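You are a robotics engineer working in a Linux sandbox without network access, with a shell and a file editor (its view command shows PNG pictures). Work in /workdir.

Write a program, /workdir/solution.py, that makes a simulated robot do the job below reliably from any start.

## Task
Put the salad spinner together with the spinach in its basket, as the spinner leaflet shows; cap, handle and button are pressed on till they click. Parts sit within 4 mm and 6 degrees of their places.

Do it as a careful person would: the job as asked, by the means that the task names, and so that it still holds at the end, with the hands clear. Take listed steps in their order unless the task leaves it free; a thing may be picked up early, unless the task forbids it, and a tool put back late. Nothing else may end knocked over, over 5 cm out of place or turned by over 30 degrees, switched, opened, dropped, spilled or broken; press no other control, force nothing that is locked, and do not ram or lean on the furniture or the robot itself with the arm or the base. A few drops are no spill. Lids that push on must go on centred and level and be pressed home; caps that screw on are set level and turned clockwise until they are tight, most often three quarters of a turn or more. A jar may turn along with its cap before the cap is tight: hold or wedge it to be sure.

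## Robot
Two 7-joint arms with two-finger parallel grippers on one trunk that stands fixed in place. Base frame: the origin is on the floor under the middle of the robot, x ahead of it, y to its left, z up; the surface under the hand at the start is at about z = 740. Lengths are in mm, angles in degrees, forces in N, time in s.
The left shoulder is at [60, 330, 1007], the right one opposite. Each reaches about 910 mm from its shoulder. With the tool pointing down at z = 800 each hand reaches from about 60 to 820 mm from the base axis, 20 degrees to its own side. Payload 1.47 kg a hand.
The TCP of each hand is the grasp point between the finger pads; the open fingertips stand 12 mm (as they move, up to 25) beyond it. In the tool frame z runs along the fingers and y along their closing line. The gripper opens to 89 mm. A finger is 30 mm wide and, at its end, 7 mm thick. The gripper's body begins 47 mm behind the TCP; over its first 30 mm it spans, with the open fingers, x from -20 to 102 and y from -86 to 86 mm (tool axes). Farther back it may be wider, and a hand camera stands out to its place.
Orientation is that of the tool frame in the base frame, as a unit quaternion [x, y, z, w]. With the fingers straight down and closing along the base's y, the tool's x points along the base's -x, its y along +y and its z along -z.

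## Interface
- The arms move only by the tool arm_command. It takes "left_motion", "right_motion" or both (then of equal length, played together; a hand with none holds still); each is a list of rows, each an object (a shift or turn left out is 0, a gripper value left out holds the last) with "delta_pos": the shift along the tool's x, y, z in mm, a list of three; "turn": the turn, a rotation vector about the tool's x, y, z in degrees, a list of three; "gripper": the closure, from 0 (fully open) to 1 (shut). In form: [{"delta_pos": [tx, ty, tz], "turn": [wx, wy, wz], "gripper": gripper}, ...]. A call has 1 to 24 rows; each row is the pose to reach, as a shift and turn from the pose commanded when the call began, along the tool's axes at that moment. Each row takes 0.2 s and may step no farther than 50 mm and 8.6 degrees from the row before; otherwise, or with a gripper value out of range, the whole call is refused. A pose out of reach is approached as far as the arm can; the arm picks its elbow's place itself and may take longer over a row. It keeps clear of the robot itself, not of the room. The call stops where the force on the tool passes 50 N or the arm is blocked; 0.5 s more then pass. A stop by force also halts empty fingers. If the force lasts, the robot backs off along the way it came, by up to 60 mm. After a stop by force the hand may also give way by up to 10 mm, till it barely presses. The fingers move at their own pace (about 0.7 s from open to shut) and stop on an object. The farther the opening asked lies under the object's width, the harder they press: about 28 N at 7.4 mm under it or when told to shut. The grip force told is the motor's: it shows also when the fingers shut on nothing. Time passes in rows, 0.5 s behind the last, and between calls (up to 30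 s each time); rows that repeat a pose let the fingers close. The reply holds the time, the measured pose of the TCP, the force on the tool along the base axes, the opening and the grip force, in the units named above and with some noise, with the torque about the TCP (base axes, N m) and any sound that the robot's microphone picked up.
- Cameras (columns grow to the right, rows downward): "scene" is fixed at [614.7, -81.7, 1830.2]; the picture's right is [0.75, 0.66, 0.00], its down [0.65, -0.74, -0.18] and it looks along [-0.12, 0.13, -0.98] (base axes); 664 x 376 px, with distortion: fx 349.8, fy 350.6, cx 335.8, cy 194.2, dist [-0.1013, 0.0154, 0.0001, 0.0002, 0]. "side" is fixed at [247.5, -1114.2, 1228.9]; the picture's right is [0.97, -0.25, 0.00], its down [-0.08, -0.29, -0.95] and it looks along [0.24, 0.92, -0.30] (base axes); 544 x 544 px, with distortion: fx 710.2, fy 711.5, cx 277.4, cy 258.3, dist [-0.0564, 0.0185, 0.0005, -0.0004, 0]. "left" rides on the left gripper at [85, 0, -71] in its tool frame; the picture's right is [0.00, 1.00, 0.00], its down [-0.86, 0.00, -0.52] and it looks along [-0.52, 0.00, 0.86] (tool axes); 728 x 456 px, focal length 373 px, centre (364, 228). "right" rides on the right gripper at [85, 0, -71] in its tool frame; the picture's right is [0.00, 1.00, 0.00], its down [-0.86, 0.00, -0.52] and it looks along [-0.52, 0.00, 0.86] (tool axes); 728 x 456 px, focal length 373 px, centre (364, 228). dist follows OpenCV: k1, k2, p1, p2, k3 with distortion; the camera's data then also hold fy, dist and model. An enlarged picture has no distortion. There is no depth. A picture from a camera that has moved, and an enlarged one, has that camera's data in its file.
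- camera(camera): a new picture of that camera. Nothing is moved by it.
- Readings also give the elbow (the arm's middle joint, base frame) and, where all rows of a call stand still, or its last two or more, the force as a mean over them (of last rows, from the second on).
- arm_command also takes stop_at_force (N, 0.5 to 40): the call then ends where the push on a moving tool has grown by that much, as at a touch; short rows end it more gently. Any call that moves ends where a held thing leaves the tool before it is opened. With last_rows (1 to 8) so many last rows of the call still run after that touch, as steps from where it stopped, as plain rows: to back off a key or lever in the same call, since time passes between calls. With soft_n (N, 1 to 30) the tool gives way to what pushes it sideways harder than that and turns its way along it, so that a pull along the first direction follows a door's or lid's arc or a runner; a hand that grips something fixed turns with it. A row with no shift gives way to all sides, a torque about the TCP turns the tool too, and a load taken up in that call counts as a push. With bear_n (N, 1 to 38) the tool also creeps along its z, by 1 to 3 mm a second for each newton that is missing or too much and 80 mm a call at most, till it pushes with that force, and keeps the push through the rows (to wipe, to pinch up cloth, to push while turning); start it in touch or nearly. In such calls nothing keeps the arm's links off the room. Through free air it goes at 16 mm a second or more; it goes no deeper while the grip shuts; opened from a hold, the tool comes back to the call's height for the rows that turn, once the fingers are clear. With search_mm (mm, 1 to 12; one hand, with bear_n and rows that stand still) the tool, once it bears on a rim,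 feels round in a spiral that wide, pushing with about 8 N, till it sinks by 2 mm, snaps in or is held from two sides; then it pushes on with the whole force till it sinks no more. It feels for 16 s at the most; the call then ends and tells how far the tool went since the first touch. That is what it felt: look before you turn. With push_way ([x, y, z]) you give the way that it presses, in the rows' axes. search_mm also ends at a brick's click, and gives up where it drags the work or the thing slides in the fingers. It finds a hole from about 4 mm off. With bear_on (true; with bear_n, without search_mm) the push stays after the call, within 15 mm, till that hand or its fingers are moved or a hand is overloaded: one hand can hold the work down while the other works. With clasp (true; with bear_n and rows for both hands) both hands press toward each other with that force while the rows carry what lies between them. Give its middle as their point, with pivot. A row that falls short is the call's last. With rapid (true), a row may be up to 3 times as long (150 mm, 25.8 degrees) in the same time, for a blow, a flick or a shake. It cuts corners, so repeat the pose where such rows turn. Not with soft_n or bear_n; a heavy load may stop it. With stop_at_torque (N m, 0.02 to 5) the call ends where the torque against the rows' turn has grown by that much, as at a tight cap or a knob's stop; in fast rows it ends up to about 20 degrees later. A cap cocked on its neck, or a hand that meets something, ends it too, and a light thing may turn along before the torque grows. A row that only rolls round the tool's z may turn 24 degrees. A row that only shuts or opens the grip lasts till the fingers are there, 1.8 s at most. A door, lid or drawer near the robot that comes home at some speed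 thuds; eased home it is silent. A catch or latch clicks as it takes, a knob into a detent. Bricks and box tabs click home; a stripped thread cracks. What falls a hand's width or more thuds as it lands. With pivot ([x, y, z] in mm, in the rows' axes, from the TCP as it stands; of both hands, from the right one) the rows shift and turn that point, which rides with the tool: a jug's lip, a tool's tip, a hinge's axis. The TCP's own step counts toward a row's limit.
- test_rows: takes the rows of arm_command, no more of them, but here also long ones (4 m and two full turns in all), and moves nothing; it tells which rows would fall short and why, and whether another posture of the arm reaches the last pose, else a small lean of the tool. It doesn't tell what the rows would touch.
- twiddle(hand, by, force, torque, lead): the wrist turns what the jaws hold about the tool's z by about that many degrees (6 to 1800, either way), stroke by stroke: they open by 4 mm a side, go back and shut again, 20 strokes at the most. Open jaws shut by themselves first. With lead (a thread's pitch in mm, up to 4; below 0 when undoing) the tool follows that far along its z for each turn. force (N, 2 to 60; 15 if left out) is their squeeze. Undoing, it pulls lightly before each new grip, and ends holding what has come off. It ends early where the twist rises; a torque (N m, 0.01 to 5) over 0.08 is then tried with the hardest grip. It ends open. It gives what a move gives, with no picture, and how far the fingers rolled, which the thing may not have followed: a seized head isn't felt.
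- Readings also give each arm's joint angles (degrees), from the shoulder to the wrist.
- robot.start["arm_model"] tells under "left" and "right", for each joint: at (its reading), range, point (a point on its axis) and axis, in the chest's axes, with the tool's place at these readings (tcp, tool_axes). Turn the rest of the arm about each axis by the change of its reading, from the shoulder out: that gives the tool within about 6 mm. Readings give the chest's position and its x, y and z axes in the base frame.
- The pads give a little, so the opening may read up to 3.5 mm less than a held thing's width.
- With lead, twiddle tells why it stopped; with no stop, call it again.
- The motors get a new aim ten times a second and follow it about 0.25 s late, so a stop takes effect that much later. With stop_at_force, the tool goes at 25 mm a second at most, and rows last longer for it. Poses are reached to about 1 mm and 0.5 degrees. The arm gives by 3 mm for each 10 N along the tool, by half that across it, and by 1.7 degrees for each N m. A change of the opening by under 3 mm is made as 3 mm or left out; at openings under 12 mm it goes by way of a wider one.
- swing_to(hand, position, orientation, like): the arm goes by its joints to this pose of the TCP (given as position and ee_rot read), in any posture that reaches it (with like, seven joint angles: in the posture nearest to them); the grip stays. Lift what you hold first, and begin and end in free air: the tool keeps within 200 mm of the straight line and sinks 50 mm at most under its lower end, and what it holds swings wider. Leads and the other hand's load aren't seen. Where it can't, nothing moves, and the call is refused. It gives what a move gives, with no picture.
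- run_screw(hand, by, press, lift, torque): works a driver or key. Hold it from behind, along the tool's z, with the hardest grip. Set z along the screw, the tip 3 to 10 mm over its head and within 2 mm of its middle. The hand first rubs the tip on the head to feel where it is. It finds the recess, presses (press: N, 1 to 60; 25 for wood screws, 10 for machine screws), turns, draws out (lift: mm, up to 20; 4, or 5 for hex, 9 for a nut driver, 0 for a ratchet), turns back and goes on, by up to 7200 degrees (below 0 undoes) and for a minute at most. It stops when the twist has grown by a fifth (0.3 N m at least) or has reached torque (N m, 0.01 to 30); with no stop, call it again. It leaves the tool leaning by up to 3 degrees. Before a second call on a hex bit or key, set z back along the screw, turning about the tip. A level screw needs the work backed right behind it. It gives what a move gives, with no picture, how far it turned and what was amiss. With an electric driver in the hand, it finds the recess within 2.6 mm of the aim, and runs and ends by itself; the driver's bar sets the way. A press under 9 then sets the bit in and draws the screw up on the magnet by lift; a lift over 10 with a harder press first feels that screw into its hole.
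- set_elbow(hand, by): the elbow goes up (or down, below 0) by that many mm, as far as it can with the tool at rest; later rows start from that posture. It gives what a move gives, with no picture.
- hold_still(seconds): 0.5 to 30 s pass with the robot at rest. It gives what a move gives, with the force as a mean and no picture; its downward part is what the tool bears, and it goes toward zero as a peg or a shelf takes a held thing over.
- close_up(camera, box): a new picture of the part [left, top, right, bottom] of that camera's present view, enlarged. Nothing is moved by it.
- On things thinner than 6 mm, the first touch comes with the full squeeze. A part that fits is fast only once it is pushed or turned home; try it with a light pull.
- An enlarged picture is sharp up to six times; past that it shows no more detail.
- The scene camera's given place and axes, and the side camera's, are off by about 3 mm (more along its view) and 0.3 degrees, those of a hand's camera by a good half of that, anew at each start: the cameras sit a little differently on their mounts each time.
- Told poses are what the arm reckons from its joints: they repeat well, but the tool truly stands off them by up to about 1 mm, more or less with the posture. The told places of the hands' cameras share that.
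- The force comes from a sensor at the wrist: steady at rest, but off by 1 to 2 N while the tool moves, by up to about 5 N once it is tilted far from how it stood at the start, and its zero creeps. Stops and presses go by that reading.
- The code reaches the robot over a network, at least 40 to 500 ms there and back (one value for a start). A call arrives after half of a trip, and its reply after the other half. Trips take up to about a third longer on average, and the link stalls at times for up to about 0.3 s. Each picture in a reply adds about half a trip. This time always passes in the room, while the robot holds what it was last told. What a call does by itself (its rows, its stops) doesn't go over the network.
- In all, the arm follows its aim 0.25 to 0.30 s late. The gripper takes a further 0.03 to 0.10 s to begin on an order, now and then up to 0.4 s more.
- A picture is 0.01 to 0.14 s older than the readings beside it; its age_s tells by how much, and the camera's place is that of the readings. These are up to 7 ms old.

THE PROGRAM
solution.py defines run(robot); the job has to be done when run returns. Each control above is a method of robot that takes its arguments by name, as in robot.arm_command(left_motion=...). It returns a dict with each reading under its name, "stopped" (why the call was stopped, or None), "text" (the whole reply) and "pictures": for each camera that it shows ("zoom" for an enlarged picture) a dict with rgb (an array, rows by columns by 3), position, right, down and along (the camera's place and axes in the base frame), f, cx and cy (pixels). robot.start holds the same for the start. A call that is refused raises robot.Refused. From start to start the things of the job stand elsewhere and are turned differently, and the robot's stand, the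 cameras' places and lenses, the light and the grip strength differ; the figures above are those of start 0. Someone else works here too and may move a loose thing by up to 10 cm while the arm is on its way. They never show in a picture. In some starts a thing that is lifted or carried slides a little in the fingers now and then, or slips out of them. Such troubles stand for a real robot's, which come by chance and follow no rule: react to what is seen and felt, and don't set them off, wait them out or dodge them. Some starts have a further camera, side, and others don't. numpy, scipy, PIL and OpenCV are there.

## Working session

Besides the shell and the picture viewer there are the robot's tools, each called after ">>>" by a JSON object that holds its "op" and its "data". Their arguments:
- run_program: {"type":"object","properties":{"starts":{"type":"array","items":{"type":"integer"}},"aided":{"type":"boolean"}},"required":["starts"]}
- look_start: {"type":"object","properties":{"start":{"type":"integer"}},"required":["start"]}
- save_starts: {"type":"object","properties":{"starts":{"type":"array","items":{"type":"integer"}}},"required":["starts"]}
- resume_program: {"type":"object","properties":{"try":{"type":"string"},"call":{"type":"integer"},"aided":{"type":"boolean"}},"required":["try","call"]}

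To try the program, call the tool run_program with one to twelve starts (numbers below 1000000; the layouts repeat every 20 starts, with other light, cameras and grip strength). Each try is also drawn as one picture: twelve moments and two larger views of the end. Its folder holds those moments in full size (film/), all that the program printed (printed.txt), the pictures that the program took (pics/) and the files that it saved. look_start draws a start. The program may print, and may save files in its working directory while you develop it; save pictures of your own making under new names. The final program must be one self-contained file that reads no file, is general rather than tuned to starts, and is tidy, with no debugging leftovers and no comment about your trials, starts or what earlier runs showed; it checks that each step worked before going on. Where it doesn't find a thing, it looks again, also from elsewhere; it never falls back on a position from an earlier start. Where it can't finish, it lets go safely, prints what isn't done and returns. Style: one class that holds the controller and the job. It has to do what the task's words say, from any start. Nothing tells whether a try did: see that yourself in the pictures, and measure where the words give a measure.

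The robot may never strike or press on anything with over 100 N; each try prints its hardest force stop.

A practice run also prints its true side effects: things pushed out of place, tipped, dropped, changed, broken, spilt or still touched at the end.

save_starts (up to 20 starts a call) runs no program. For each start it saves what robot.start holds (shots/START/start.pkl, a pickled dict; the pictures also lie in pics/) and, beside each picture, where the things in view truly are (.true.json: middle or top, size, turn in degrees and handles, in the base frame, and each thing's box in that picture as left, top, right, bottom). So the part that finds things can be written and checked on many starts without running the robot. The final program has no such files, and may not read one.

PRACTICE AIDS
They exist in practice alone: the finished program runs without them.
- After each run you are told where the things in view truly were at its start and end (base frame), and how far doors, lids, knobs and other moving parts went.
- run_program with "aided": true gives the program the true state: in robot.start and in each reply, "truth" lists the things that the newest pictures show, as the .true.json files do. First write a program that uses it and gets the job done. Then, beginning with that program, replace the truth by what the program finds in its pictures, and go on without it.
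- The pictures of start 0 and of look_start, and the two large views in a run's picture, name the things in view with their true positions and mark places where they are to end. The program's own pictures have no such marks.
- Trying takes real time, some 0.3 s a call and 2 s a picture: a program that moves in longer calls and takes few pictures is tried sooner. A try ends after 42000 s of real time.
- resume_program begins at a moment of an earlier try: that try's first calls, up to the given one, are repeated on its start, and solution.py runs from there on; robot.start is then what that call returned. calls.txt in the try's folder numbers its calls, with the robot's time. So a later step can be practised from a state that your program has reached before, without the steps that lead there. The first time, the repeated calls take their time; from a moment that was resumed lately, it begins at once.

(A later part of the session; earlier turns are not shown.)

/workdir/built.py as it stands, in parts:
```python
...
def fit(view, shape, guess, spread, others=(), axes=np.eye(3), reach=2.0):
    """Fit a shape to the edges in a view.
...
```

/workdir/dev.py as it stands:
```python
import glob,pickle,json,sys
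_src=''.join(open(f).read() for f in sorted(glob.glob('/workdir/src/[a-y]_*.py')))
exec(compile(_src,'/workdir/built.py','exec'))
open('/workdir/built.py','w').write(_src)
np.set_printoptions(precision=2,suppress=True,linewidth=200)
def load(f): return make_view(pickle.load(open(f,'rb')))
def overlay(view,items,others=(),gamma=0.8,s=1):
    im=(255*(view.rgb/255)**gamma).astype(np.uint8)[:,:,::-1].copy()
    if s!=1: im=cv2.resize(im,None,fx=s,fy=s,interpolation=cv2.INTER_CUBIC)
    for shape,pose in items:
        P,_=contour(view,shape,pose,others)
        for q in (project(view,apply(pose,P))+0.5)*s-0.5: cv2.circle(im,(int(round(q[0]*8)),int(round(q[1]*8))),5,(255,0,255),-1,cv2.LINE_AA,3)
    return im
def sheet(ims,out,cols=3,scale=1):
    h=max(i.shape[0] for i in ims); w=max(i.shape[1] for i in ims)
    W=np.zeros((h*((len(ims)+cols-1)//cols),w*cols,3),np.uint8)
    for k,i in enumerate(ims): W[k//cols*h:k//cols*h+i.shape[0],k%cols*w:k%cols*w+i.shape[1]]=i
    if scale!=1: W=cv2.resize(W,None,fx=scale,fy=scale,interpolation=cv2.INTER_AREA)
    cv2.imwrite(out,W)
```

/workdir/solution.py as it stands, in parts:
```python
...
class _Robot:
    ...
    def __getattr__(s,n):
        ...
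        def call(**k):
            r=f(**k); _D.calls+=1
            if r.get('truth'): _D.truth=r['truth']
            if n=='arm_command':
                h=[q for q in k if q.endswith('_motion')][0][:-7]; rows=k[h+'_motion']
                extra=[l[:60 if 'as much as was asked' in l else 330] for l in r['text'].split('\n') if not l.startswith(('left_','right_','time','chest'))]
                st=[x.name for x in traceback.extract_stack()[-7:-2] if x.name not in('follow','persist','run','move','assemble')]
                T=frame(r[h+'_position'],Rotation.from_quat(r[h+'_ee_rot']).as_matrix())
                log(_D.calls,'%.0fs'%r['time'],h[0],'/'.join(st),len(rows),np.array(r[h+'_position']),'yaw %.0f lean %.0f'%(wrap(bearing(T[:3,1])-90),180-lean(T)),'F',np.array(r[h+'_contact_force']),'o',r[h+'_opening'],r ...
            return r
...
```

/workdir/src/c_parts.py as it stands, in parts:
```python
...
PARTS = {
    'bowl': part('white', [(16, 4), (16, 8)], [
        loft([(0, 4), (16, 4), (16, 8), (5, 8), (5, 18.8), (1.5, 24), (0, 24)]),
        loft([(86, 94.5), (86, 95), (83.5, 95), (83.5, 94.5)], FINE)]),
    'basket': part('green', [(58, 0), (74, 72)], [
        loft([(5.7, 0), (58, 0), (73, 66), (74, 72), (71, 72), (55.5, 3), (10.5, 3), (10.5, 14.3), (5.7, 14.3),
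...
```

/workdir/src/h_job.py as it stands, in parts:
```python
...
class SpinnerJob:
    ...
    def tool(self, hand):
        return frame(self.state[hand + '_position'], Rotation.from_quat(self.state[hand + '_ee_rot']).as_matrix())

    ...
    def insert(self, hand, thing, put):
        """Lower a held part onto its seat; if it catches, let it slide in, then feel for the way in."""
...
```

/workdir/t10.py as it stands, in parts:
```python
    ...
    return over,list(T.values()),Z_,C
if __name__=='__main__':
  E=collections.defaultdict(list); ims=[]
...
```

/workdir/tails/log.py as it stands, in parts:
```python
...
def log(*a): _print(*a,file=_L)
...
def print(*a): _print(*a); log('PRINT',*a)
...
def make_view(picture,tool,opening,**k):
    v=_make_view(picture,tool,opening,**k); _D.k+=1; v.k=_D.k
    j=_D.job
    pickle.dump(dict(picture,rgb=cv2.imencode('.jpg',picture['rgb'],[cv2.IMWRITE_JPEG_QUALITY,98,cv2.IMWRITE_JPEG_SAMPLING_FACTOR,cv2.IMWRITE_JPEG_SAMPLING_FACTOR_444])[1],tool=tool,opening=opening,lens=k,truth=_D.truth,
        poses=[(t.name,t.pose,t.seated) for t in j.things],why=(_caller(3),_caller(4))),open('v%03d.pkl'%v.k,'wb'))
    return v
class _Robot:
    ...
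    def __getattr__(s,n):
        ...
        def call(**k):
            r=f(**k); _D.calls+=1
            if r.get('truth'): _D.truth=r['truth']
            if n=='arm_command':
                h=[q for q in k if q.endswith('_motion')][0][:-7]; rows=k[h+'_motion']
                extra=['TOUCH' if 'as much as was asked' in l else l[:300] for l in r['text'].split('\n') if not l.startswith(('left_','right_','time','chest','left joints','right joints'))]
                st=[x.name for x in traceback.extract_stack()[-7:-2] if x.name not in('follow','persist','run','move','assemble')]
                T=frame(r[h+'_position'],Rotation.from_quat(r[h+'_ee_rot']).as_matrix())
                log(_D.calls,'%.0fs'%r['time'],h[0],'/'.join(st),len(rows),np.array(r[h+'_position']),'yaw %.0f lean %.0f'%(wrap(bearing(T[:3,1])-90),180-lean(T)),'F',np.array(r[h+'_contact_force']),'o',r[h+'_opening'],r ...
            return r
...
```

View /workdir/runs/017_start0/film.png

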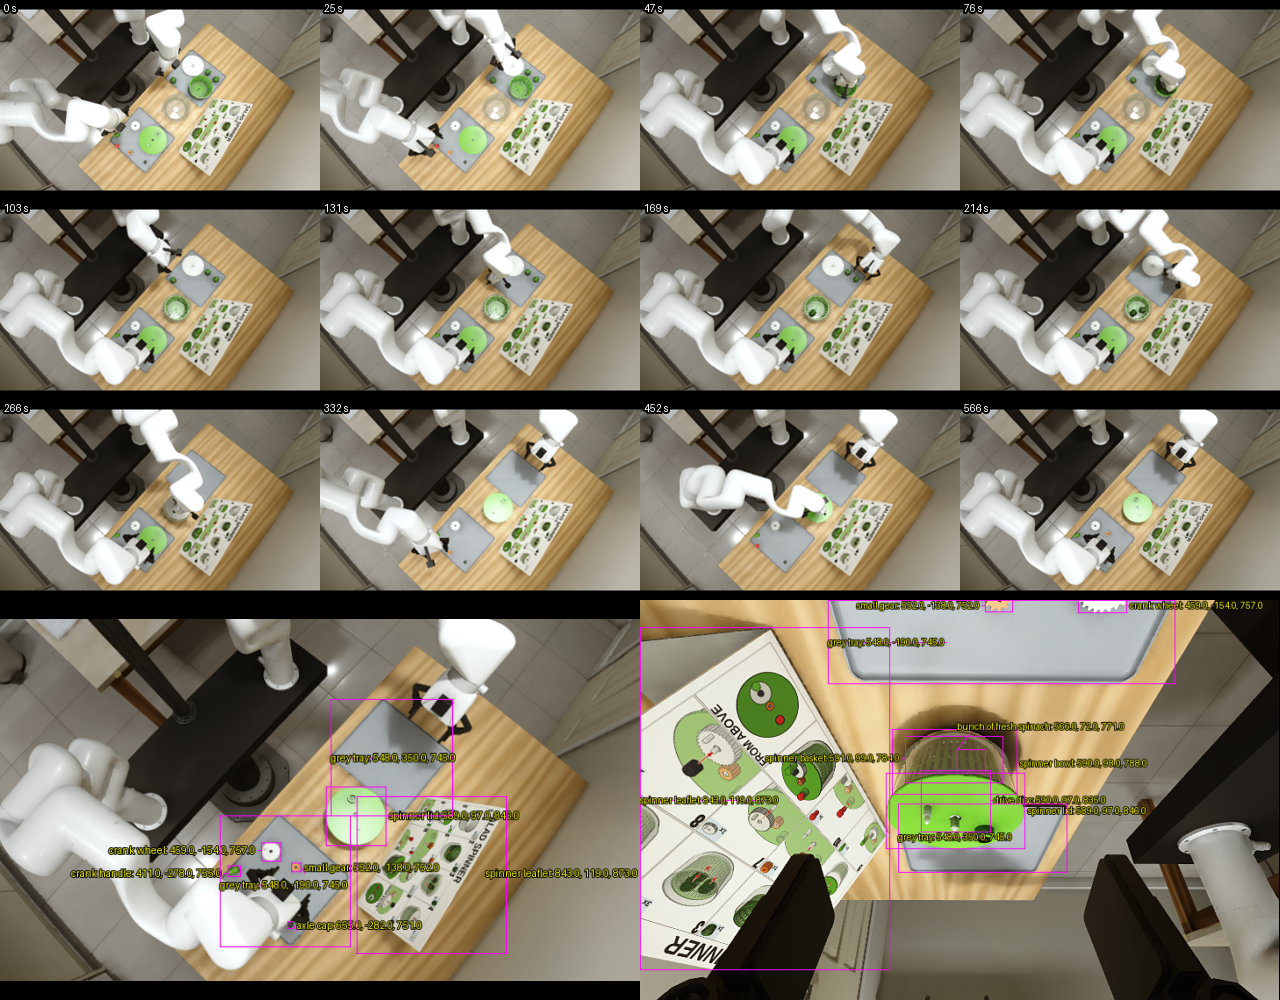

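```bash
cd /workdir && python3 - <<'E'
p='tails/log.py'; s=open(p).read()
s=s.replace("""[l[:60 if 'as much as was asked' in l else 330] for l in r['text'].split('\\n') if not l.startswith(('left_','right_','time','chest'))]""","""['TOUCH' if 'as much as was asked' in l else l[:300] for l in r['text'].split('\\n') if not l.startswith(('left_','right_','time','chest','left joints','right joints'))]""")
open(p,'w').write(s)
E
cat > lg.sh <<'E'
#!/bin/bash
# lg.sh run from to : compact view of a log
sed -E 's/\["(left|right) joints allow[^"]*"(, )?\]?//; s/stopped in row ([0-9]+) \((left|right) hand\): the force on the tool.*/TOUCH/; s/ J( -?[0-9]+){6}/ J7/; s/  +/ /g' runs/$1*/log.txt | awk -v a=$2 -v b=$3 '/^[0-9]+ /{n=$1} n>=a && n<=b' | cut -c1-${4:-190}
E
chmod +x lg.sh; ./lg.sh 017 99 215 | grep -v "SPOTS review\|look_at\|SPOTS search\|/rise"
```

```text
99 170s l take/travel/set_fingers 1 [657.8 425.3 871.3] yaw 90 lean 34 F [1.1 0. 0.6] o 49.5 0.0 J7 -120 
100 173s l take/travel/feel 11 [658.3 424.9 818.6] yaw 90 lean 34 F [ 1.2 -0.1 1. ] o 49.5 0.1 J7 -123 
 SPOTS inspect spinach #37 11 0.94@658,423 err [-0. -1. -0.] yaw 0.0 lean 0.0/0 true [659.0, 424.0, 764.0]
102 174s l take 1 [659.3 425.3 815.1] yaw 90 lean 34 F [1. 0.2 0.6] o 49.5 0.1 J7 -123 
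103 177s l take/feel 10 [658.8 425.5 790.5] yaw 90 lean 34 F [0.9 0.1 0.8] o 49.5 0.1 J7 -124 
104 178s l take/set_fingers 1 [658.8 425.5 790.5] yaw 90 lean 34 F [0.8 0.3 1. ] o 38.3 3.3 J7 -124 
106 182s l put/travel 5 [658.8 425.6 898.9] yaw 90 lean 34 F [1.1 0.1 0.5] o 38.3 4.1 J7 -118 
107 184s l put/travel 10 [611.5 111.6 901. ] yaw 30 lean 0 F [-0.1 -0.3 0.5] o 38.3 4.0 J7 -124 
 MEASURE inspect watch_spinner basket #38 score 0.66 err [-2.3 -0. -1.2] yaw 0.0 lean 0.3/0 true [585.0, 96.0, 784.0]
109 186s l put 1 [612.9 112.7 897.5] yaw 30 lean 0 F [-0.2 0.1 0.1] o 38.3 3.8 J7 -124 
110 187s l put 2 [612.4 111.4 893.2] yaw 30 lean 0 F [ 0. 0. -0.2] o 38.3 3.7 J7 -124 
111 191s l put/feel 14 [612.4 111.8 824.4] yaw 30 lean 0 F [-0.7 -0.4 0.5] o 38.3 3.8 J7 -123 
112 195s l put/insert/feel 17 [613.1 112.6 792.2] yaw 30 lean 0 F [-0.7 -0.8 0.2] o 38.0 2.6 J7 -121 'TOUCH
113 196s l put/set_fingers 1 [613.2 112.5 792.4] yaw 30 lean 0 F [-0.2 0. 0.2] o 45.5 0.1 J7 -121 
DONE spinach err [14.9 10.8 -1. ] yaw 0.0 lean 0.0/90 true [619.0, 114.0, 771.0]
 SPOTS identify spinach #40 10 1.00@587,424 err [-0.4 -0.6 0. ] yaw 0.0 lean 0.0/0 true [588.0, 425.0, 764.0]
120 208s l take/travel 12 [590.6 425. 871.1] yaw 150 lean 34 F [-0.6 -0.5 -1.4] o 88.8 0.1 J7 -33 
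121 210s l take/travel/set_fingers 1 [590.5 424.4 870.3] yaw 150 lean 34 F [-0.1 -0.3 -1.2] o 48.8 0.0 J7 -33 
122 213s l take/travel/feel 11 [588.6 422.7 819.2] yaw 150 lean 34 F [-0.4 -0.4 -1. ] o 48.8 0.0 J7 -32 
 SPOTS inspect spinach #41 11 0.77@584,426 err [-3.1 1.9 -0. ] yaw 0.0 lean 0.0/0 true [588.0, 425.0, 764.0]
124 214s l take 2 [587.1 426.3 814.9] yaw 150 lean 34 F [-0.4 -0.8 -1.3] o 48.8 0.0 J7 -32 
125 217s l take/feel 10 [586.9 425.7 790.4] yaw 150 lean 34 F [-0.3 -0.5 -1. ] o 48.8 0.1 J7 -32 
126 218s l take/set_fingers 1 [586.9 425.6 790.6] yaw 150 lean 34 F [-0.4 -0.7 -0.9] o 38.9 3.8 J7 -32 
128 221s l put/travel 5 [586.2 426.6 898.3] yaw 150 lean 34 F [-0.3 -0.4 -1.6] o 38.9 4.2 J7 -35 
129 224s l put/travel 10 [554.5 111.6 901.5] yaw 150 lean 0 F [0.3 0.2 0.1] o 38.9 4.0 J7 -7 
 MEASURE inspect watch_spinner basket #42 score 0.55 err [-2. 0.1 -1.4] yaw 0.0 lean 0.1/0 true [589.0, 99.0, 784.0]
131 226s l put 1 [556.4 111.5 898.1] yaw 150 lean 0 F [-0.3 0. 0.4] o 38.9 3.3 J7 -6 
132 227s l put 2 [554.6 111.6 894. ] yaw 150 lean 0 F [0.1 0.1 0.2] o 38.9 4.2 J7 -6 
133 230s l put/feel 14 [555.6 111.8 824.2] yaw 150 lean 1 F [0. 0.3 0.1] o 38.9 3.7 J7 -7 
134 234s l put/insert/feel 17 [555.8 111.7 801.5] yaw 150 lean 0 F [0.1 0.2 0.2] o 38.9 3.7 J7 -7 'TOUCH
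135 235s l put/set_fingers 1 [555.9 111.7 801.6] yaw 150 lean 0 F [-0.1 0.2 0.5] o 46.5 0.0 J7 -7 
DONE spinach err [23.9 -6.4 -0. ] yaw 0.0 lean 0.0/90 true [553.0, 106.0, 770.0]
 MEASURE inspect gauge_base basket #43 score 0.70 err [-0.8 -0.4 -1.1] yaw 0.0 lean 0.1/0 true [589.0, 98.0, 784.0]
 SPOTS identify disc #45 10 1.00@477,399 
 MEASURE identify search disc #45 score 0.83 err [-1. -1.6 -1.6] yaw -0.1 lean 0.1/0 true [480.0, 402.0, 765.0]
144 248s l take/travel 10 [474.6 399.1 867. ] yaw 180 lean 12 F [-0.2 0. -0.7] o 88.8 0.0 J7 -11 
145 250s l take/travel/set_fingers 1 [474.3 399.5 866.8] yaw 180 lean 12 F [-0.1 -0.3 -0.6] o 17.2 0.1 J7 -11 
146 252s l take/travel/feel 9 [474.1 400.9 824.4] yaw -180 lean 12 F [-0.1 -0.2 -0.1] o 17.2 0.0 J7 -13 
 MEASURE inspect take disc #46 score 0.77 err [-1.9 0.5 0.7] yaw -0.2 lean 0.2/0 true [480.0, 402.0, 765.0]
148 254s l take 1 [472.5 402.3 822.2] yaw 180 lean 13 F [-0.2 -0.2 -0.7] o 17.2 0.1 J7 -13 
149 257s l take/feel 11 [472.4 402.7 797.2] yaw 180 lean 12 F [-0.2 -0.1 -0.4] o 17.2 0.1 J7 -16 
150 258s l take/set_fingers 1 [472.5 402.7 797.3] yaw 180 lean 12 F [ 0.2 -0.2 0.3] o 7.9 27.5 J7 -16 
152 262s l put/travel 5 [472. 402.3 905.9] yaw 180 lean 12 F [ 0. 0. -1.2] o 7.9 27.2 J7 -10 
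153 264s l put/travel 10 [582.8 98.2 905.6] yaw -180 lean 12 F [ 0.1 0.2 -0.7] o 7.9 27.9 J7 15 
 MEASURE measure_hold put disc #47 score 0.63 err [-1.1 0.4 0.3] yaw 0.2 lean 0.3/0 true [589.0, 97.0, 873.0]
 MEASURE inspect watch_spinner basket #48 score 0.46 err [-1.7 -0.9 -1.5] yaw 0.0 lean 0.5/0 true [589.0, 98.0, 784.0]
156 266s l put 1 [583.1 98.9 901.5] yaw 180 lean 12 F [ 0. -0.1 -0.8] o 7.9 27.6 J7 14 
157 268s l put 2 [582.9 97.2 898.1] yaw -180 lean 12 F [-0.1 -0.5 -1.4] o 7.9 27.2 J7 15 
158 272s l put/insert/feel 19 [583.4 98.3 867.2] yaw -180 lean 12 F [-0.1 -0.3 -1. ] o 7.9 27.5 J7 14 'TOUCH
159 273s l put/set_fingers 1 [583.4 98.3 867.2] yaw -180 lean 12 F [ 0.1 -0.3 -0.6] o 17.2 0.0 J7 14 
 MEASURE inspect verify disc #49 score 0.76 err [-1.5 -0.6 -0.4] yaw 0.8 lean 0.2/0 true [591.0, 98.0, 835.0]
DONE disc err [-1.5 -0.6 -0.6] yaw 0.8 lean 0.0/0 true [591.0, 98.0, 835.0]
165 284s l hand_for/park/travel 14 [ 586. 359.1 1036.9] yaw -90 lean 24 F [0.5 0.3 0.5] o 88.8 0.1 J7 66 
 MEASURE inspect gauge_base disc #50 score 0.81 err [-1.2 0.3 -0. ] yaw 1.2 lean 0.0/0 true [591.0, 98.0, 835.0]
 SPOTS identify lid #52 10 0.92@600,-148 
 MEASURE identify search lid #52 score 0.83 err [-0.3 -0.2 1.2] yaw 0.0 lean 0.0/0 true [601.0, -148.0, 760.0]
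171 294s r take/travel 6 [606.1 -97.8 889.1] yaw -180 lean 12 F [-0.3 0. 0.3] o 88.8 0.0 J7 26 
172 296s r take/travel/set_fingers 1 [606.1 -98. 889.5] yaw -180 lean 12 F [-0.2 -0.1 0.3] o 38.3 0.1 J7 26 
173 300s r take/travel/feel 15 [605.1 -98.3 817.3] yaw -180 lean 12 F [-0.1 0.4 0.3] o 38.3 0.0 J7 25 
 MEASURE inspect take lid #53 score 0.75 err [0.1 1.1 0.1] yaw 0.4 lean 0.0/0 true [601.0, -148.0, 760.0]
175 301s r take 2 [606. -96.9 811.3] yaw -180 lean 12 F [0. 0.1 0.4] o 38.3 0.1 J7 26 
176 305s r take/feel 12 [606.2 -96.3 782.5] yaw -179 lean 12 F [-0.3 0.4 0.2] o 38.3 0.1 J7 25 
177 306s r take/set_fingers 1 [606.2 -96.3 782.9] yaw -179 lean 12 F [-0.2 0.5 0.3] o 28.1 28.2 J7 25 
179 310s r put/travel 6 [606.7 -96.9 915.2] yaw -179 lean 12 F [-0.2 0.3 -0.8] o 28.1 28.0 J7 25 
180 312s r put/travel 8 [593.9 149.6 914.1] yaw -179 lean 13 F [-0.3 0.2 -0.5] o 28.1 28.5 J7 45 
 MEASURE measure_hold put lid #54 score 0.72 err [-0.1 1. -0.9] yaw 0.2 lean 0.2/0 true [589.0, 99.0, 891.0]
 MEASURE inspect watch_spinner disc #55 score 0.74 err [ 0.5 -3. 0.7] yaw 1.3 lean 0.1/0 true [591.0, 98.0, 835.0]
183 314s r put 1 [594.9 147.6 910. ] yaw -179 lean 12 F [-0.2 0.2 -0.9] o 28.1 28.0 J7 44 
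184 315s r put 2 [595.5 147.6 906.2] yaw -179 lean 12 F [ 0. 0.4 -0.7] o 28.1 28.1 J7 44 
185 317s r put/feel 2 [594.6 147.7 898. ] yaw -179 lean 13 F [-0.4 0.3 -1. ] o 28.1 27.3 J7 45 
186 321s r put/insert/feel 18 [594.5 148.7 868.3] yaw -179 lean 13 F [-0.4 0.1 0.3] o 28.1 27.9 J7 45 'TOUCH
187 322s r put/set_fingers 1 [594.5 148.7 868.4] yaw -179 lean 13 F [-0.2 0.3 0.2] o 38.3 0.0 J7 45 
 MEASURE inspect verify lid #56 score 0.80 err [-0.4 1. -0.9] yaw -0.2 lean 0.2/0 true [590.0, 98.0, 846.0]
DONE lid err [-0.4 1. -1. ] yaw -0.2 lean 0.0/0 true [590.0, 98.0, 846.0]
 SPOTS identify gear #58 10 0.96@544,-300 
 MEASURE identify search gear #58 score 0.85 err [-0.3 -0.1 -0.5] yaw 29.6 lean 0.0/0 true [545.0, -300.0, 752.0]
195 336s r take/travel 8 [ 538.2 -300.2 895.7] yaw -179 lean 12 F [-0.3 0.1 0.1] o 88.8 0.0 J7 -2 
196 338s r take/travel/set_fingers 1 [ 538.2 -300.4 895.8] yaw -179 lean 12 F [-0.2 0.2 0.1] o 33.3 0.1 J7 -2 
197 342s r take/travel/feel 20 [ 537.4 -300.7 798.6] yaw -179 lean 12 F [-0.2 0. 0.5] o 33.3 0.0 J7 -4 
 MEASURE inspect take gear #59 score 0.61 err [-0.3 0.9 -1. ] yaw 29.5 lean 0.1/0 true [545.0, -300.0, 752.0]
199 344s r take 2 [ 537.6 -299.2 793.8] yaw -179 lean 12 F [-0.3 -0.1 0.4] o 33.3 0.0 J7 -4 
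200 346s r take/feel 7 [ 538.3 -299.4 778.6] yaw -180 lean 12 F [-0.3 0.1 0.3] o 33.3 0.1 J7 -5 
201 347s r take/set_fingers 1 [ 538.4 -299.3 778.7] yaw -180 lean 12 F [-0.3 0.1 0.5] o 23.1 27.6 J7 -5 
203 351s r put/travel 6 [ 538.1 -299.5 915.2] yaw -180 lean 13 F [-0.3 0.1 -0.1] o 23.1 27.8 J7 -1 
204 354s r put/travel 13 [589.9 147.2 916. ] yaw 91 lean 12 F [0.1 0.2 0.4] o 23.1 28.2 J7 118 
 MEASURE measure_hold put gear #60 score 0.69 err [-1.5 0.4 -0.8] yaw 29.4 lean 0.4/1 true [590.0, 140.0, 888.0]
 SEAT gear #61 True err [-1.7 -0.7 -0. ] yaw 0.2 lean 0.0/0 true [591.0, 98.0, 835.0]
207 357s r put 4 [590.5 103.7 912.8] yaw 90 lean 12 F [-0.1 0.2 0.1] o 23.1 27.4 J7 115 
208 358s r put 2 [591.1 104.5 907.9] yaw 90 lean 12 F [-0.2 0.1 0.2] o 23.1 28.3 J7 115 
209 361s r put/insert/feel 20 [591.3 104.9 888.6] yaw 90 lean 12 F [-0.6 0.1 0.8] o 23.1 28.2 J7 114 'TOUCH
210 364s r put/insert/bear 8 [591.5 105. 888.6] yaw 90 lean 12 F [-1.2 -0.2 7.8] o 23.1 28.0 J7 114 bear_n=7 
211 366s r put/insert/bear 8 [591.5 104.3 888.6] yaw 90 lean 12 F [-0.4 0.4 0.6] o 23.1 28.2 J7 114 bear_n=1 
212 383s r put/insert/bear 8 [591.6 104.8 888.2] yaw 89 lean 12 F [ 0.4 -0.3 7.8] o 23.1 28.2 J7 116 bear_n=7 search_mm=4 'the right tool went since the first touch: [-0.1, 0.2, -0.4]']
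213 386s r put/insert/bear 8 [590.5 104.6 888.3] yaw 90 lean 12 F [0. 0. 1.1] o 23.1 27.7 J7 115 bear_n=1 
PRINT Trying again: the gear does not go onto its seat.
215 388s r put/travel 2 [590.7 147. 916.5] yaw 90 lean 13 F [-0.2 0. 0.1] o 23.1 27.9 J7 120 
 MEASURE measure_hold put gear #62 score 0.72 err [-1.4 -0.1 -0.6] yaw 30.1 lean 0.3/1 true [591.0, 140.0, 889.0]
 SEAT gear #63 True err [-1.4 0.6 -0. ] yaw -0.3 lean 0.0/0 true [590.0, 97.0, 835.0]
```

```bash
cd /workdir && cat > rv.py <<'E'
from dev import *
def run_dir(r): return sorted(glob.glob(f'/workdir/runs/{r}*'))[0]
def vload(r,k):
    d=pickle.load(open(f'{run_dir(r)}/v{k:03d}.pkl','rb')); d['rgb']=cv2.imdecode(d['rgb'],1)
    v=make_view(d,d['tool'],d['opening'],**d['lens']); v.truth=d['truth']; v.poses=d['poses']; v.why=d['why']; v.k=k
    try: v.fit=pickle.load(open(f'{run_dir(r)}/v{k:03d}.fit','rb'))
    except FileNotFoundError: v.fit=None
    return v
def show(v,items=None):
    v2=Record(**vars(v)); v2.rgb=np.clip(v.rgb,0,255)
    im=overlay(v2,items if items is not None else [(PARTS[v.fit[0]].shape,v.fit[1])] if v.fit else [])
    cv2.putText(im,f'{v.k} {v.why}',(5,18),0,0.6,(255,0,255),2); return im
if __name__=='__main__':
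    ims=[]; r=None
    for a in sys.argv[3:]:
        if ':' in a: r,a=a.split(':')
        ims.append(show(vload(r,int(a))))
    sheet(ims,'/workdir/v.png',int(sys.argv[1]),float(sys.argv[2]))
E
python3 rv.py 3 0.8 017:12 58 59 60 61 30 33 34 43; python3 - <<'E'
import sys; sys.path.insert(0,'/workdir')
from rv import *
for k in (30,31,33,34,35,38,42,43): print(k,[(t['centre'],t['yaw'],t['tilt'],t['foot_top_z']) for t in vload('017',k).truth if 'spinach' in t['name']])
E
grep -n -i "spinach\|o 3[0-9]\|o 4[0-9]" runs/010_start2/printed.txt | cut -c1-150 | head -40
```

```text
30 [([659.0, 424.0, 764.0], 21.0, 0, [744.0, 784.0]), ([588.0, 425.0, 764.0], -30.0, 0, [744.0, 784.0]), ([449.0, 229.0, 764.0], -46.0, 0, [744.0, 784.0])]
31 [([659.0, 424.0, 764.0], 21.0, 0, [744.0, 784.0]), ([588.0, 425.0, 764.0], -30.0, 0, [744.0, 784.0]), ([449.0, 229.0, 764.0], -46.0, 0, [744.0, 784.0])]
33 [([659.0, 424.0, 764.0], 21.0, 0, [744.0, 784.0]), ([588.0, 425.0, 764.0], -30.0, 0, [744.0, 784.0]), ([449.0, 229.0, 764.0], -46.0, 0, [744.0, 784.0])]
34 [([659.0, 424.0, 764.0], 21.0, 0, [744.0, 784.0]), ([588.0, 425.0, 764.0], -30.0, 0, [744.0, 784.0]), ([584.0, 73.0, 874.0], 43.0, 12, [848.0, 899.0])]
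35 [([659.0, 424.0, 764.0], 21.0, 0, [744.0, 784.0]), ([588.0, 425.0, 764.0], -30.0, 0, [744.0, 784.0]), ([585.0, 60.0, 771.0], 14.0, 72, [738.0, 804.0])]
38 [([624.0, 119.0, 878.0], -42.0, 34, [847.0, 909.0]), ([588.0, 425.0, 764.0], -30.0, 0, [744.0, 784.0]), ([585.0, 60.0, 771.0], 14.0, 72, [738.0, 804.0])]
42 [([619.0, 114.0, 771.0], -61.0, 90, [747.0, 796.0]), ([568.0, 102.0, 880.0], -30.0, 34, [852.0, 908.0]), ([588.0, 64.0, 771.0], 12.0, 72, [738.0, 804.0])]
43 [([618.0, 114.0, 771.0], -58.0, 90, [747.0, 796.0]), ([553.0, 106.0, 770.0], -108.0, 90, [746.0, 795.0]), ([592.0, 61.0, 771.0], 11.0, 72, [738.0, 804.0])]
3:left [564. 298. 900.] -> [563.7, 297.9, 900.0] F [-0.3, -0.3, 0.3] o 32.7 0.1 J [25, 12, -23, 115, 5, 55, -110]  {"left joints allow a turn about th
4:left [564. 298. 894.] -> [563.8, 297.8, 894.4] F [-0.3, -0.3, 0.3] o 32.7 0.1 J [25, 12, -23, 115, 6, 54, -110]  {"left joints allow a turn about th
5:left [564. 298. 794.] -> [563.7, 297.7, 794.4] F [-0.3, -0.4, 0.4] o 32.7 0.1 J [22, 22, -19, 120, 12, 39, -114]  {"left joints allow a turn about t
6:left [564.3 298.3 793.6] -> [564.6, 298.2, 793.4] F [-0.2, -0.1, 0.3] o 32.7 0.1 J [22, 23, -19, 120, 12, 39, -115]  {"left joints allow a turn abou
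7:left [563.7 298.1 794.2] -> [563.4, 298.0, 794.2] F [0.0, -0.2, 0.4] o 32.7 0.1 J [24, 23, -21, 120, 13, 39, -116]  {"left joints allow a turn about
8:left [564.3 298.1 794. ] -> [563.4, 298.0, 794.2] F [0.0, -0.1, 0.4] o 32.7 0.1 J [24, 23, -21, 120, 13, 39, -116]  {"left joints allow a turn about
9:left [564.  298.  773.5] -> [563.9, 298.1, 772.7] F [-0.1, 0.0, 0.1] o 32.7 0.1 J [23, 26, -20, 120, 14, 36, -116]  {"left joints allow a turn about
42:left [498.1  75.8 777.2] -> [498.1, 75.8, 777.2] F [-0.3, -0.3, 0.4] o 32.7 0.1 J [39, 24, -9, 120, 6, 37, -114]  {'left_mean force': [-0.25, -0.16
43:left [498.1  75.8 897.2] -> [497.6, 76.2, 897.2] F [-0.3, 0.2, 0.2] o 32.7 0.0 J [38, 11, -9, 115, 2, 54, -111]  {"left joints allow a turn about t
46:left [498.1  75.8 900. ] -> [498.5, 76.2, 900.2] F [-0.2, -0.2, 0.3] o 32.7 0.0 J [38, 11, -9, 115, 2, 54, -111]  {"left joints allow a turn about 
50:left [680. 473. 770.] -> [681.5, 474.4, 773.9] F [-1.7, 0.6, 7.9] o 46.7 1.8 J [2, 48, -20, 82, 18, 53, -133]  {'left_mean force': [-1.81, 0.28, 7.
51:left [680. 473. 770.] -> [680.6, 474.8, 774.5] F [-2.4, 0.8, 8.6] o 42.9 1.3 J [2, 48, -20, 83, 19, 53, -134]  {'left_mean force': [-2.28, 0.75, 8.
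52:left [680. 473. 770.] -> [681.3, 474.5, 775.0] F [-2.7, 0.5, 9.2] o 39.5 2.3 J [2, 48, -21, 83, 18, 53, -133]  {'left_mean force': [-2.78, 0.7, 9.1
53:left [680. 473. 770.] -> [680.5, 474.8, 775.1] F [-2.8, 0.7, 9.5] o 38.4 6.3 J [2, 48, -20, 83, 18, 53, -133]  {'left_mean force': [-2.79, 0.59, 9.
54:left [680. 473. 770.] -> [681.0, 474.9, 775.2] F [-4.1, 0.7, 9.7] o 37.6 13.1 J [2, 48, -20, 82, 18, 54, -134]  {'left_mean force': [-3.66, 0.58, 9
55:left [680. 473. 800.] -> [679.6, 472.8, 798.8] F [-0.3, 0.0, 0.0] o 37.6 12.6 J [3, 46, -22, 82, 19, 56, -134]  {"left joints allow a turn about th
56:left [680. 473. 900.] -> [680.6, 473.0, 898.3] F [-0.4, -0.4, -0.1] o 37.6 12.6 J [3, 39, -23, 76, 16, 68, -132]  {"left joints allow a turn about 
57:left [524.8  91.5 900. ] -> [525.3, 91.9, 900.3] F [-0.3, 0.0, 0.1] o 37.6 12.2 J [33, 14, -7, 111, 2, 55, -124]  {"left joints allow a turn about 
58:left [524.8  91.5 895.6] -> [525.0, 91.9, 895.5] F [-0.1, -0.2, 0.1] o 37.6 12.3 J [36, 14, -10, 111, 3, 55, -125]  {"left joints allow a turn abou
59:left [524.8  91.5 815.6] -> [524.5, 91.5, 815.4] F [-0.4, -0.2, 0.2] o 37.6 12.0 J [35, 22, -8, 116, 5, 43, -126]  {"left joints allow a turn about
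60:left [524.8  91.5 789.6] -> [525.2, 90.9, 789.4] F [-0.5, 0.0, 0.4] o 37.6 11.9 J [34, 25, -7, 116, 5, 40, -126]  {"left joints allow a turn about 
61:left [524.8  91.5 789.6] -> [525.0, 90.9, 789.4] F [-0.5, -0.1, 0.4] o 46.4 0.1 J [34, 25, -7, 116, 5, 40, -126]  {'left_mean force': [-0.5, -0.16,
62:left [524.8  91.5 909.6] -> [524.9, 91.9, 909.2] F [-0.3, -0.2, -0.2] o 46.4 0.0 J [34, 13, -7, 110, 2, 57, -124]  {"left joints allow a turn about
63:   TRUTH spinach [524.0, 91.0, 771.0] -143.0 0 [751.0, 791.0] {}
64:   TRUTH spinach [555.0, 426.0, 764.0] 102.0 0 [744.0, 784.0] {}
65:   TRUTH spinach [445.0, 266.0, 764.0] 156.0 0 [744.0, 784.0] {}
71:left [547. 424. 774.] -> [546.9, 424.5, 774.3] F [-0.4, 0.2, 4.0] o 46.7 0.7 J [11, 25, -23, 122, 16, 37, -132]  {'left_mean force': [-0.4, 0.13, 3
72:left [547. 424. 774.] -> [547.1, 424.0, 774.6] F [-0.7, 0.3, 3.5] o 42.2 0.8 J [12, 24, -23, 122, 16, 36, -132]  {'left_mean force': [-0.73, 0.28, 
73:left [547. 424. 774.] -> [547.0, 424.2, 774.2] F [-1.0, 0.0, 2.9] o 39.5 1.4 J [12, 24, -23, 122, 16, 36, -132]  {'left_mean force': [-0.88, -0.13,
74:left [547. 424. 774.] -> [546.7, 424.5, 774.4] F [-1.0, -0.2, 3.2] o 38.4 5.7 J [12, 24, -23, 122, 16, 37, -132]  {'left_mean force': [-0.98, -0.06
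75:left [547. 424. 804.] -> [546.8, 423.7, 802.9] F [0.1, -0.4, -0.1] o 38.4 5.3 J [12, 21, -24, 122, 13, 40, -130]  {"left joints allow a turn about 
76:left [547. 424. 900.] -> [547.0, 423.9, 899.1] F [0.0, -0.3, 0.0] o 38.4 6.0 J [14, 10, -26, 117, 6, 54, -125]  {"left joints allow a turn about th
77:left [471.2  91.5 900. ] -> [471.1, 91.5, 900.0] F [0.0, -0.1, 0.3] o 38.4 5.6 J [38, 6, -8, 122, 1, 52, -1]  {"left joints allow a turn about the 
78:left [471.2  91.5 890.8] -> [471.2, 91.8, 890.5] F [-0.3, -0.4, 0.4] o 38.4 5.9 J [37, 6, -8, 123, 1, 51, -1]  {"left joints allow a turn about the
79:left [471.2  91.5 810.8] -> [471.2, 91.6, 810.4] F [0.0, -0.3, 0.2] o 38.4 5.6 J [42, 15, -12, 127, 5, 39, -4]  {"left joints allow a turn about th
80:left [471.2  91.5 784.8] -> [470.8, 91.6, 784.3] F [-0.3, -0.2, 0.4] o 38.4 5.7 J [42, 18, -12, 127, 6, 35, -5]  {"left joints allow a turn about t
81:left [471.2  91.5 784.8] -> [470.9, 91.6, 784.5] F [-0.4, 0.1, 0.3] o 46.4 0.0 J [42, 18, -12, 127, 6, 35, -5]  {'left_mean force': [-0.34, 0.05, 0
82:left [471.2  91.5 904.8] -> [470.8, 91.7, 905.6] F [-0.4, -0.2, 0.5] o 46.4 0.0 J [42, 5, -12, 122, 1, 53, -1]  {"left joints allow a turn about th
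83:   TRUTH spinach [524.0, 91.0, 771.0] -143.0 0 [751.0, 791.0] {}
84:   TRUTH spinach [466.0, 94.0, 771.0] -177.0 0 [751.0, 791.0] {}
```

View /workdir/v.png

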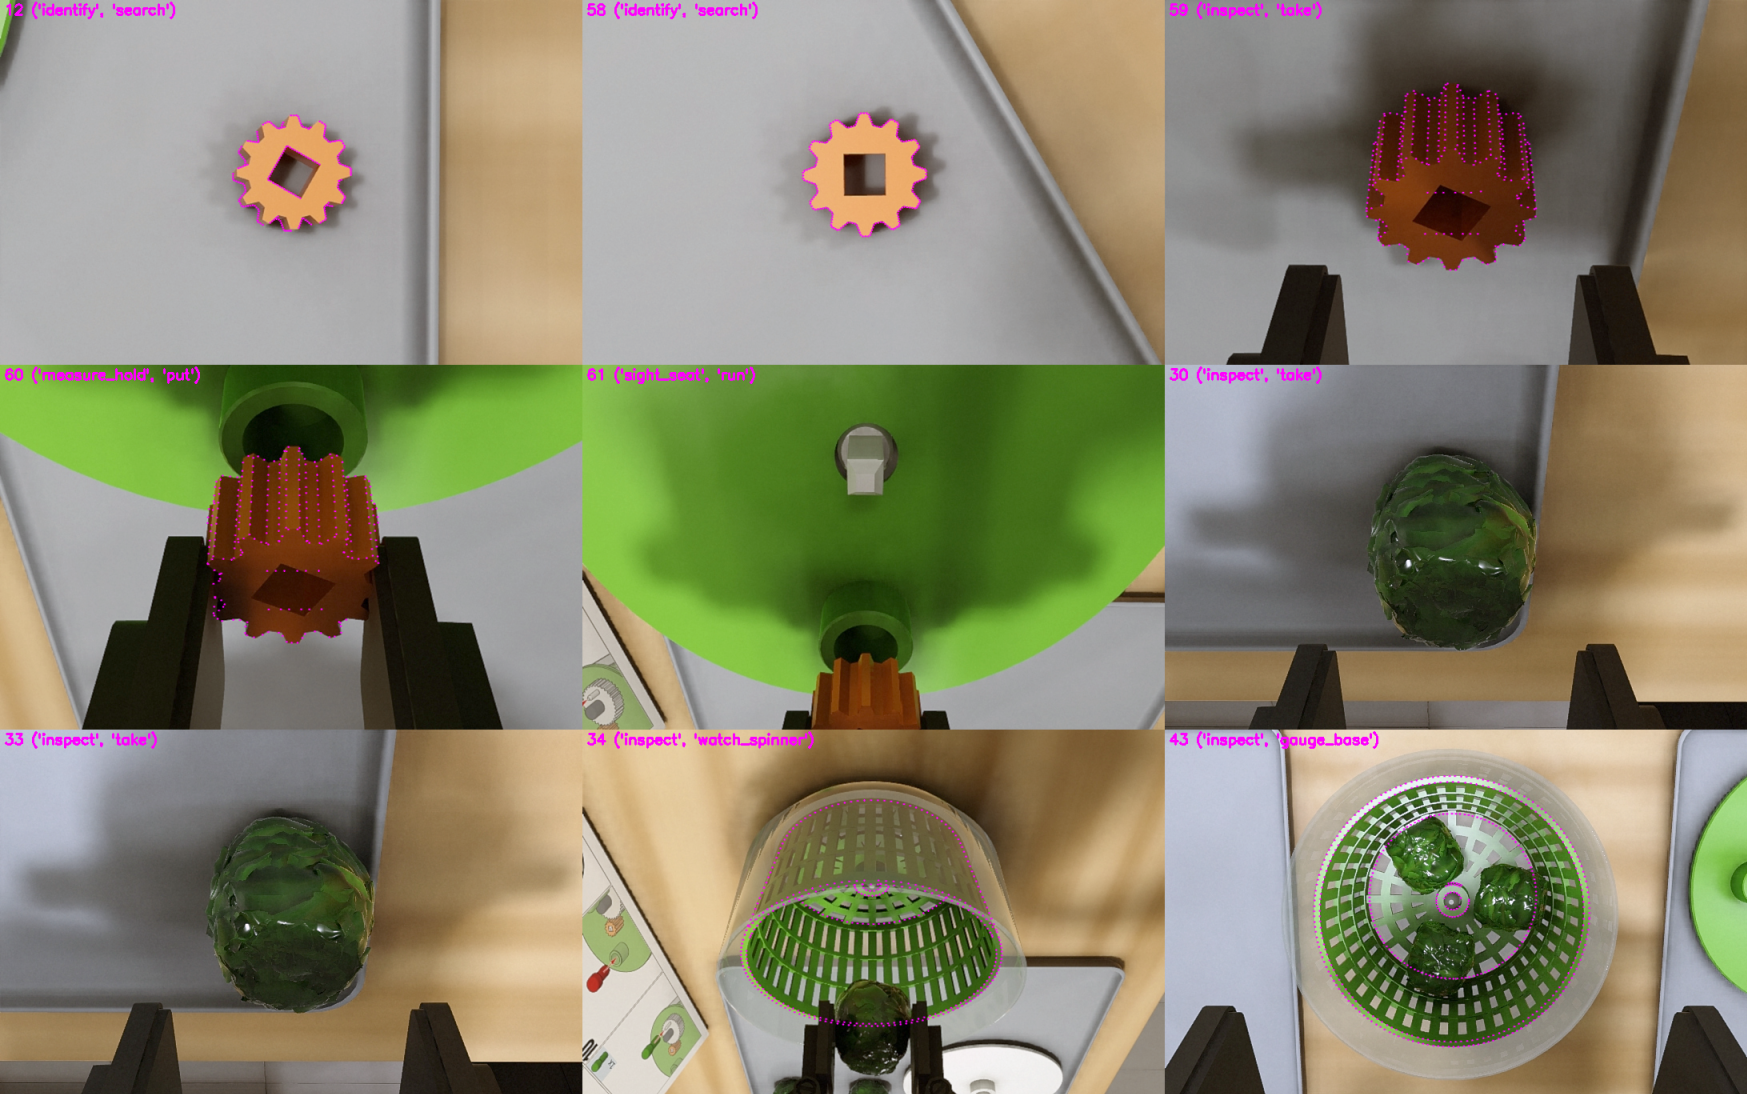

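```bash
cd /workdir && ./lg.sh 017 215 273 170 | grep -v "SPOTS review\|look_at\|SPOTS search\|/rise\|measure_hold" | cut -d' ' -f1,3-  | head -60; python3 - <<'E'
import sys; sys.path.insert(0,'/workdir')
from rv import *
for k in range(56,72):
    try: print(k,[(t['name'][-4:],t['centre'],t['yaw']) for t in vload('017',k).truth if t['name'].endswith(('lid','disc','basket'))])
    except FileNotFoundError: break
E
```

```text
215 r put/travel 2 [590.7 147. 916.5] yaw 90 lean 13 F [-0.2 0. 0.1] o 23.1 27.9 J7 120 
 gear #63 True err [-1.4 0.6 -0. ] yaw -0.3 lean 0.0/0 true [590.0, 97.0, 835.0]
218 r put 4 [590.7 103.8 913.4] yaw 81 lean 12 F [-0.2 0.2 0.3] o 23.1 28.2 J7 124 
219 r put 2 [591.5 104.3 908.2] yaw 82 lean 12 F [-0.3 0. 0.3] o 23.1 27.9 J7 124 
220 r put/insert/feel 20 [591. 104.4 888.7] yaw 81 lean 12 F [-0.2 0.1 0.9] o 23.1 27.6 J7 123 'TOUCH
221 r put/insert/bear 8 [591.2 104.8 888.7] yaw 81 lean 13 F [-0.9 -0.8 6.9] o 23.1 28.0 J7 123 bear_n=7 
222 r put/insert/bear 8 [589.7 104.9 888.6] yaw 81 lean 12 F [ 0.4 -0.3 0.8] o 23.1 27.9 J7 123 bear_n=1 
223 r put/insert/bear 8 [590.8 105. 888.2] yaw 82 lean 13 F [-0.5 -0.3 7.1] o 23.1 27.9 J7 122 bear_n=7 search_mm=4 'the right tool went since the first touch: [0.0,
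224 r put/insert/bear 8 [590. 103.8 888.3] yaw 82 lean 13 F [0. 0.3 0.9] o 23.1 28.1 J7 122 bear_n=1 
PRINT again: the gear does not go onto its seat.
226 r put/travel 2 [597.3 145.9 916.4] yaw 81 lean 12 F [ 0.2 -0.1 0.3] o 23.1 27.9 J7 129 
 gear #65 True err [-0.7 0.3 -0. ] yaw -0.9 lean 0.0/0 true [589.0, 97.0, 835.0]
229 r put 4 [590.9 103.8 912.4] yaw 74 lean 13 F [-0.2 0.2 0. ] o 23.1 28.0 J7 131 
230 r put 2 [592. 103.5 908.3] yaw 74 lean 12 F [0.2 0.3 0.5] o 23.1 27.8 J7 132 
231 r put/insert/feel 20 [591.9 103.8 888.6] yaw 74 lean 12 F [-0.3 0.1 0.7] o 23.1 28.2 J7 131 'TOUCH
232 r put/insert/bear 8 [592.8 104.2 888.6] yaw 74 lean 13 F [-0.9 -0.5 7.1] o 23.1 27.9 J7 131 bear_n=7 
233 r put/insert/bear 8 [591.6 103.2 889. ] yaw 74 lean 12 F [0.2 0.2 0.7] o 23.1 27.7 J7 131 bear_n=1 
234 r put/insert/bear 8 [592.2 103.8 888.2] yaw 74 lean 13 F [-0.9 0.1 7.1] o 23.1 27.9 J7 131 bear_n=7 search_mm=4 'the right tool went since the first touch: [-0.3
235 r put/insert/bear 8 [590.8 103.6 888.2] yaw 74 lean 12 F [0.3 0.1 0.5] o 23.1 28.0 J7 131 bear_n=1 
PRINT again: the gear does not go onto its seat.
237 r put/travel 1 [590.8 103.2 917. ] yaw 74 lean 12 F [-0.2 0. 0.2] o 23.1 27.6 J7 132 
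238 r put/travel 2 [603.5 144.3 916.3] yaw 74 lean 12 F [-0.1 0.1 0.2] o 23.1 27.8 J7 136 
 gear #67 True err [-1.6 0.1 -0. ] yaw 0.4 lean 0.0/0 true [590.0, 97.0, 835.0]
241 r put 4 [592.6 103. 913.8] yaw 67 lean 13 F [ 0.1 -0.1 0.5] o 23.1 28.3 J7 139 
242 r put 2 [591.6 103.9 907.4] yaw 67 lean 13 F [-0.1 0.4 0.4] o 23.1 27.9 J7 138 
243 r put/insert/feel 20 [592.6 103.8 888.4] yaw 67 lean 13 F [0. 0.1 0.9] o 23.1 27.4 J7 138 'TOUCH
244 r put/insert/bear 8 [592.8 103.8 888.4] yaw 67 lean 13 F [-0.8 -0.3 6.3] o 23.1 28.3 J7 138 bear_n=7 
245 r put/insert/bear 8 [592.2 103.2 888.6] yaw 67 lean 13 F [0.2 0.3 0.7] o 23.1 28.0 J7 138 bear_n=1 
246 r put/insert/bear 8 [592.6 104. 888. ] yaw 68 lean 13 F [-1.1 -0.1 7.2] o 23.1 27.8 J7 137 bear_n=7 search_mm=4 'the right tool went since the first touch: [-0.5
247 r put/insert/bear 8 [591.6 103.3 888.3] yaw 67 lean 12 F [0. 0.5 0.9] o 23.1 27.9 J7 138 bear_n=1 
PRINT again: the gear does not go onto its seat.
249 r put/travel 2 [608.9 141.9 917.1] yaw 67 lean 12 F [-0.2 0.1 0.5] o 23.1 27.8 J7 143 
 gear #69 True err [-1.5 0.6 -0. ] yaw -0.2 lean 0.0/0 true [590.0, 97.0, 835.0]
252 r put 4 [593.1 103. 913.6] yaw 59 lean 12 F [-0.3 0.3 0.2] o 23.1 27.8 J7 147 
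253 r put 2 [594. 103.2 908.9] yaw 59 lean 13 F [0.2 0.5 0.6] o 23.1 28.3 J7 147 
254 r put/insert/feel 20 [593.5 103.6 888.4] yaw 59 lean 12 F [-0.1 0.1 0.6] o 23.1 28.0 J7 146 'TOUCH
255 r put/insert/bear 8 [594. 103.9 888.6] yaw 60 lean 13 F [-1.2 -0.3 6.9] o 23.1 27.8 J7 146 bear_n=7 
256 r put/insert/bear 8 [592.7 102.9 888.7] yaw 60 lean 13 F [0.1 0.3 1.1] o 23.1 27.7 J7 146 bear_n=1 
257 r put/insert/bear 8 [594.1 104. 888.1] yaw 59 lean 13 F [-1.4 -0.5 8. ] o 23.1 28.1 J7 147 bear_n=7 search_mm=4 'the right tool went since the first touch: [0.5,
258 r put/insert/bear 8 [592.8 103.3 888.1] yaw 60 lean 13 F [0.3 0.6 0.5] o 23.1 28.3 J7 146 bear_n=1 
PRINT again: the gear does not go onto its seat.
260 r put/travel 1 [593.3 103.1 917.2] yaw 60 lean 13 F [0.4 0.3 0.5] o 23.1 28.1 J7 147 
261 r put/travel 2 [614.3 139.4 916.4] yaw 59 lean 12 F [0.2 0. 0. ] o 23.1 28.0 J7 151 
 gear #71 True err [-1.7 0.6 -0. ] yaw -1.0 lean 0.0/0 true [590.0, 97.0, 835.0]
264 r put 4 [594.3 102.1 913.8] yaw 51 lean 12 F [-0.2 0.3 0.4] o 23.1 28.1 J7 156 
265 r put 2 [593.3 101.4 907.9] yaw 50 lean 12 F [0. 0.1 0.3] o 23.1 28.2 J7 157 
266 r put/insert/feel 20 [594.1 102.4 888.5] yaw 50 lean 12 F [0.1 0.5 0.8] o 23.1 28.1 J7 156 'TOUCH
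267 r put/insert/bear 8 [594.5 102.8 888.5] yaw 50 lean 13 F [-0.8 -0.3 7.3] o 23.1 27.9 J7 156 bear_n=7 
268 r put/insert/bear 8 [593.3 101.9 888.8] yaw 50 lean 12 F [0.3 0.5 0.8] o 23.1 27.9 J7 156 bear_n=1 
269 r put/insert/bear 8 [595. 103. 888.4] yaw 49 lean 13 F [-1.4 0.3 7.8] o 23.1 28.2 J7 158 bear_n=7 search_mm=4 'the right tool went since the first touch: [0.8, 0
270 r put/insert/bear 8 [594.1 101.8 888.2] yaw 50 lean 12 F [-0.1 0.5 0.3] o 23.1 27.6 J7 156 bear_n=1 
PRINT because the gear does not go onto its seat. Not in place: gear, wheel, cap, handle, button
272 r <module>/withdraw/set_fingers 1 [593.6 101.5 912.9] yaw 50 lean 12 F [0.2 0.1 0. ] o 88.8 0.0 J7 157 'heard: thud']
273 r withdraw/park/travel 9 [ 585.4 -165.9 1035.4] yaw 90 lean 24 F [0. 0.3 0.2] o 88.8 0.1 J7 87 
cpu calls 273
56 [('sket', [589.0, 98.0, 784.0], -89.0), ('disc', [591.0, 98.0, 835.0], -90.0), (' lid', [590.0, 98.0, 846.0], -89.0)]
57 [('sket', [589.0, 98.0, 784.0], -89.0), ('disc', [591.0, 98.0, 835.0], -90.0), (' lid', [590.0, 98.0, 846.0], -89.0)]
58 [('sket', [589.0, 98.0, 784.0], -89.0), ('disc', [591.0, 98.0, 835.0], -90.0), (' lid', [590.0, 98.0, 846.0], -89.0)]
59 [('sket', [589.0, 98.0, 784.0], -89.0), ('disc', [591.0, 98.0, 835.0], -90.0), (' lid', [590.0, 98.0, 846.0], -89.0)]
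60 [('sket', [589.0, 98.0, 784.0], -89.0), ('disc', [591.0, 98.0, 835.0], -90.0), (' lid', [590.0, 98.0, 846.0], -89.0)]
61 [('sket', [589.0, 98.0, 784.0], -89.0), ('disc', [591.0, 98.0, 835.0], -90.0), (' lid', [590.0, 98.0, 846.0], -89.0)]
62 [('sket', [590.0, 98.0, 784.0], -98.0), ('disc', [590.0, 97.0, 835.0], -98.0), (' lid', [591.0, 98.0, 846.0], -84.0)]
63 [('sket', [590.0, 98.0, 784.0], -98.0), ('disc', [590.0, 97.0, 835.0], -98.0), (' lid', [591.0, 98.0, 846.0], -84.0)]
64 [('sket', [591.0, 99.0, 784.0], -105.0), ('disc', [589.0, 97.0, 835.0], -105.0), (' lid', [590.0, 97.0, 846.0], -74.0)]
65 [('sket', [591.0, 99.0, 784.0], -105.0), ('disc', [589.0, 97.0, 835.0], -105.0), (' lid', [590.0, 97.0, 846.0], -74.0)]
66 [('sket', [591.0, 99.0, 784.0], -112.0), ('disc', [590.0, 97.0, 835.0], -113.0), (' lid', [590.0, 97.0, 846.0], -66.0)]
67 [('sket', [591.0, 99.0, 784.0], -112.0), ('disc', [590.0, 97.0, 835.0], -113.0), (' lid', [590.0, 97.0, 846.0], -66.0)]
68 [('sket', [591.0, 99.0, 784.0], -119.0), ('disc', [590.0, 97.0, 835.0], -120.0), (' lid', [590.0, 97.0, 846.0], -56.0)]
69 [('sket', [591.0, 99.0, 784.0], -119.0), ('disc', [590.0, 97.0, 835.0], -120.0), (' lid', [590.0, 97.0, 846.0], -56.0)]
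70 [('sket', [591.0, 99.0, 784.0], -128.0), ('disc', [590.0, 97.0, 835.0], -128.0), (' lid', [590.0, 97.0, 846.0], -45.0)]
71 [('sket', [591.0, 99.0, 784.0], -128.0), ('disc', [590.0, 97.0, 835.0], -128.0), (' lid', [590.0, 97.0, 846.0], -45.0)]
```

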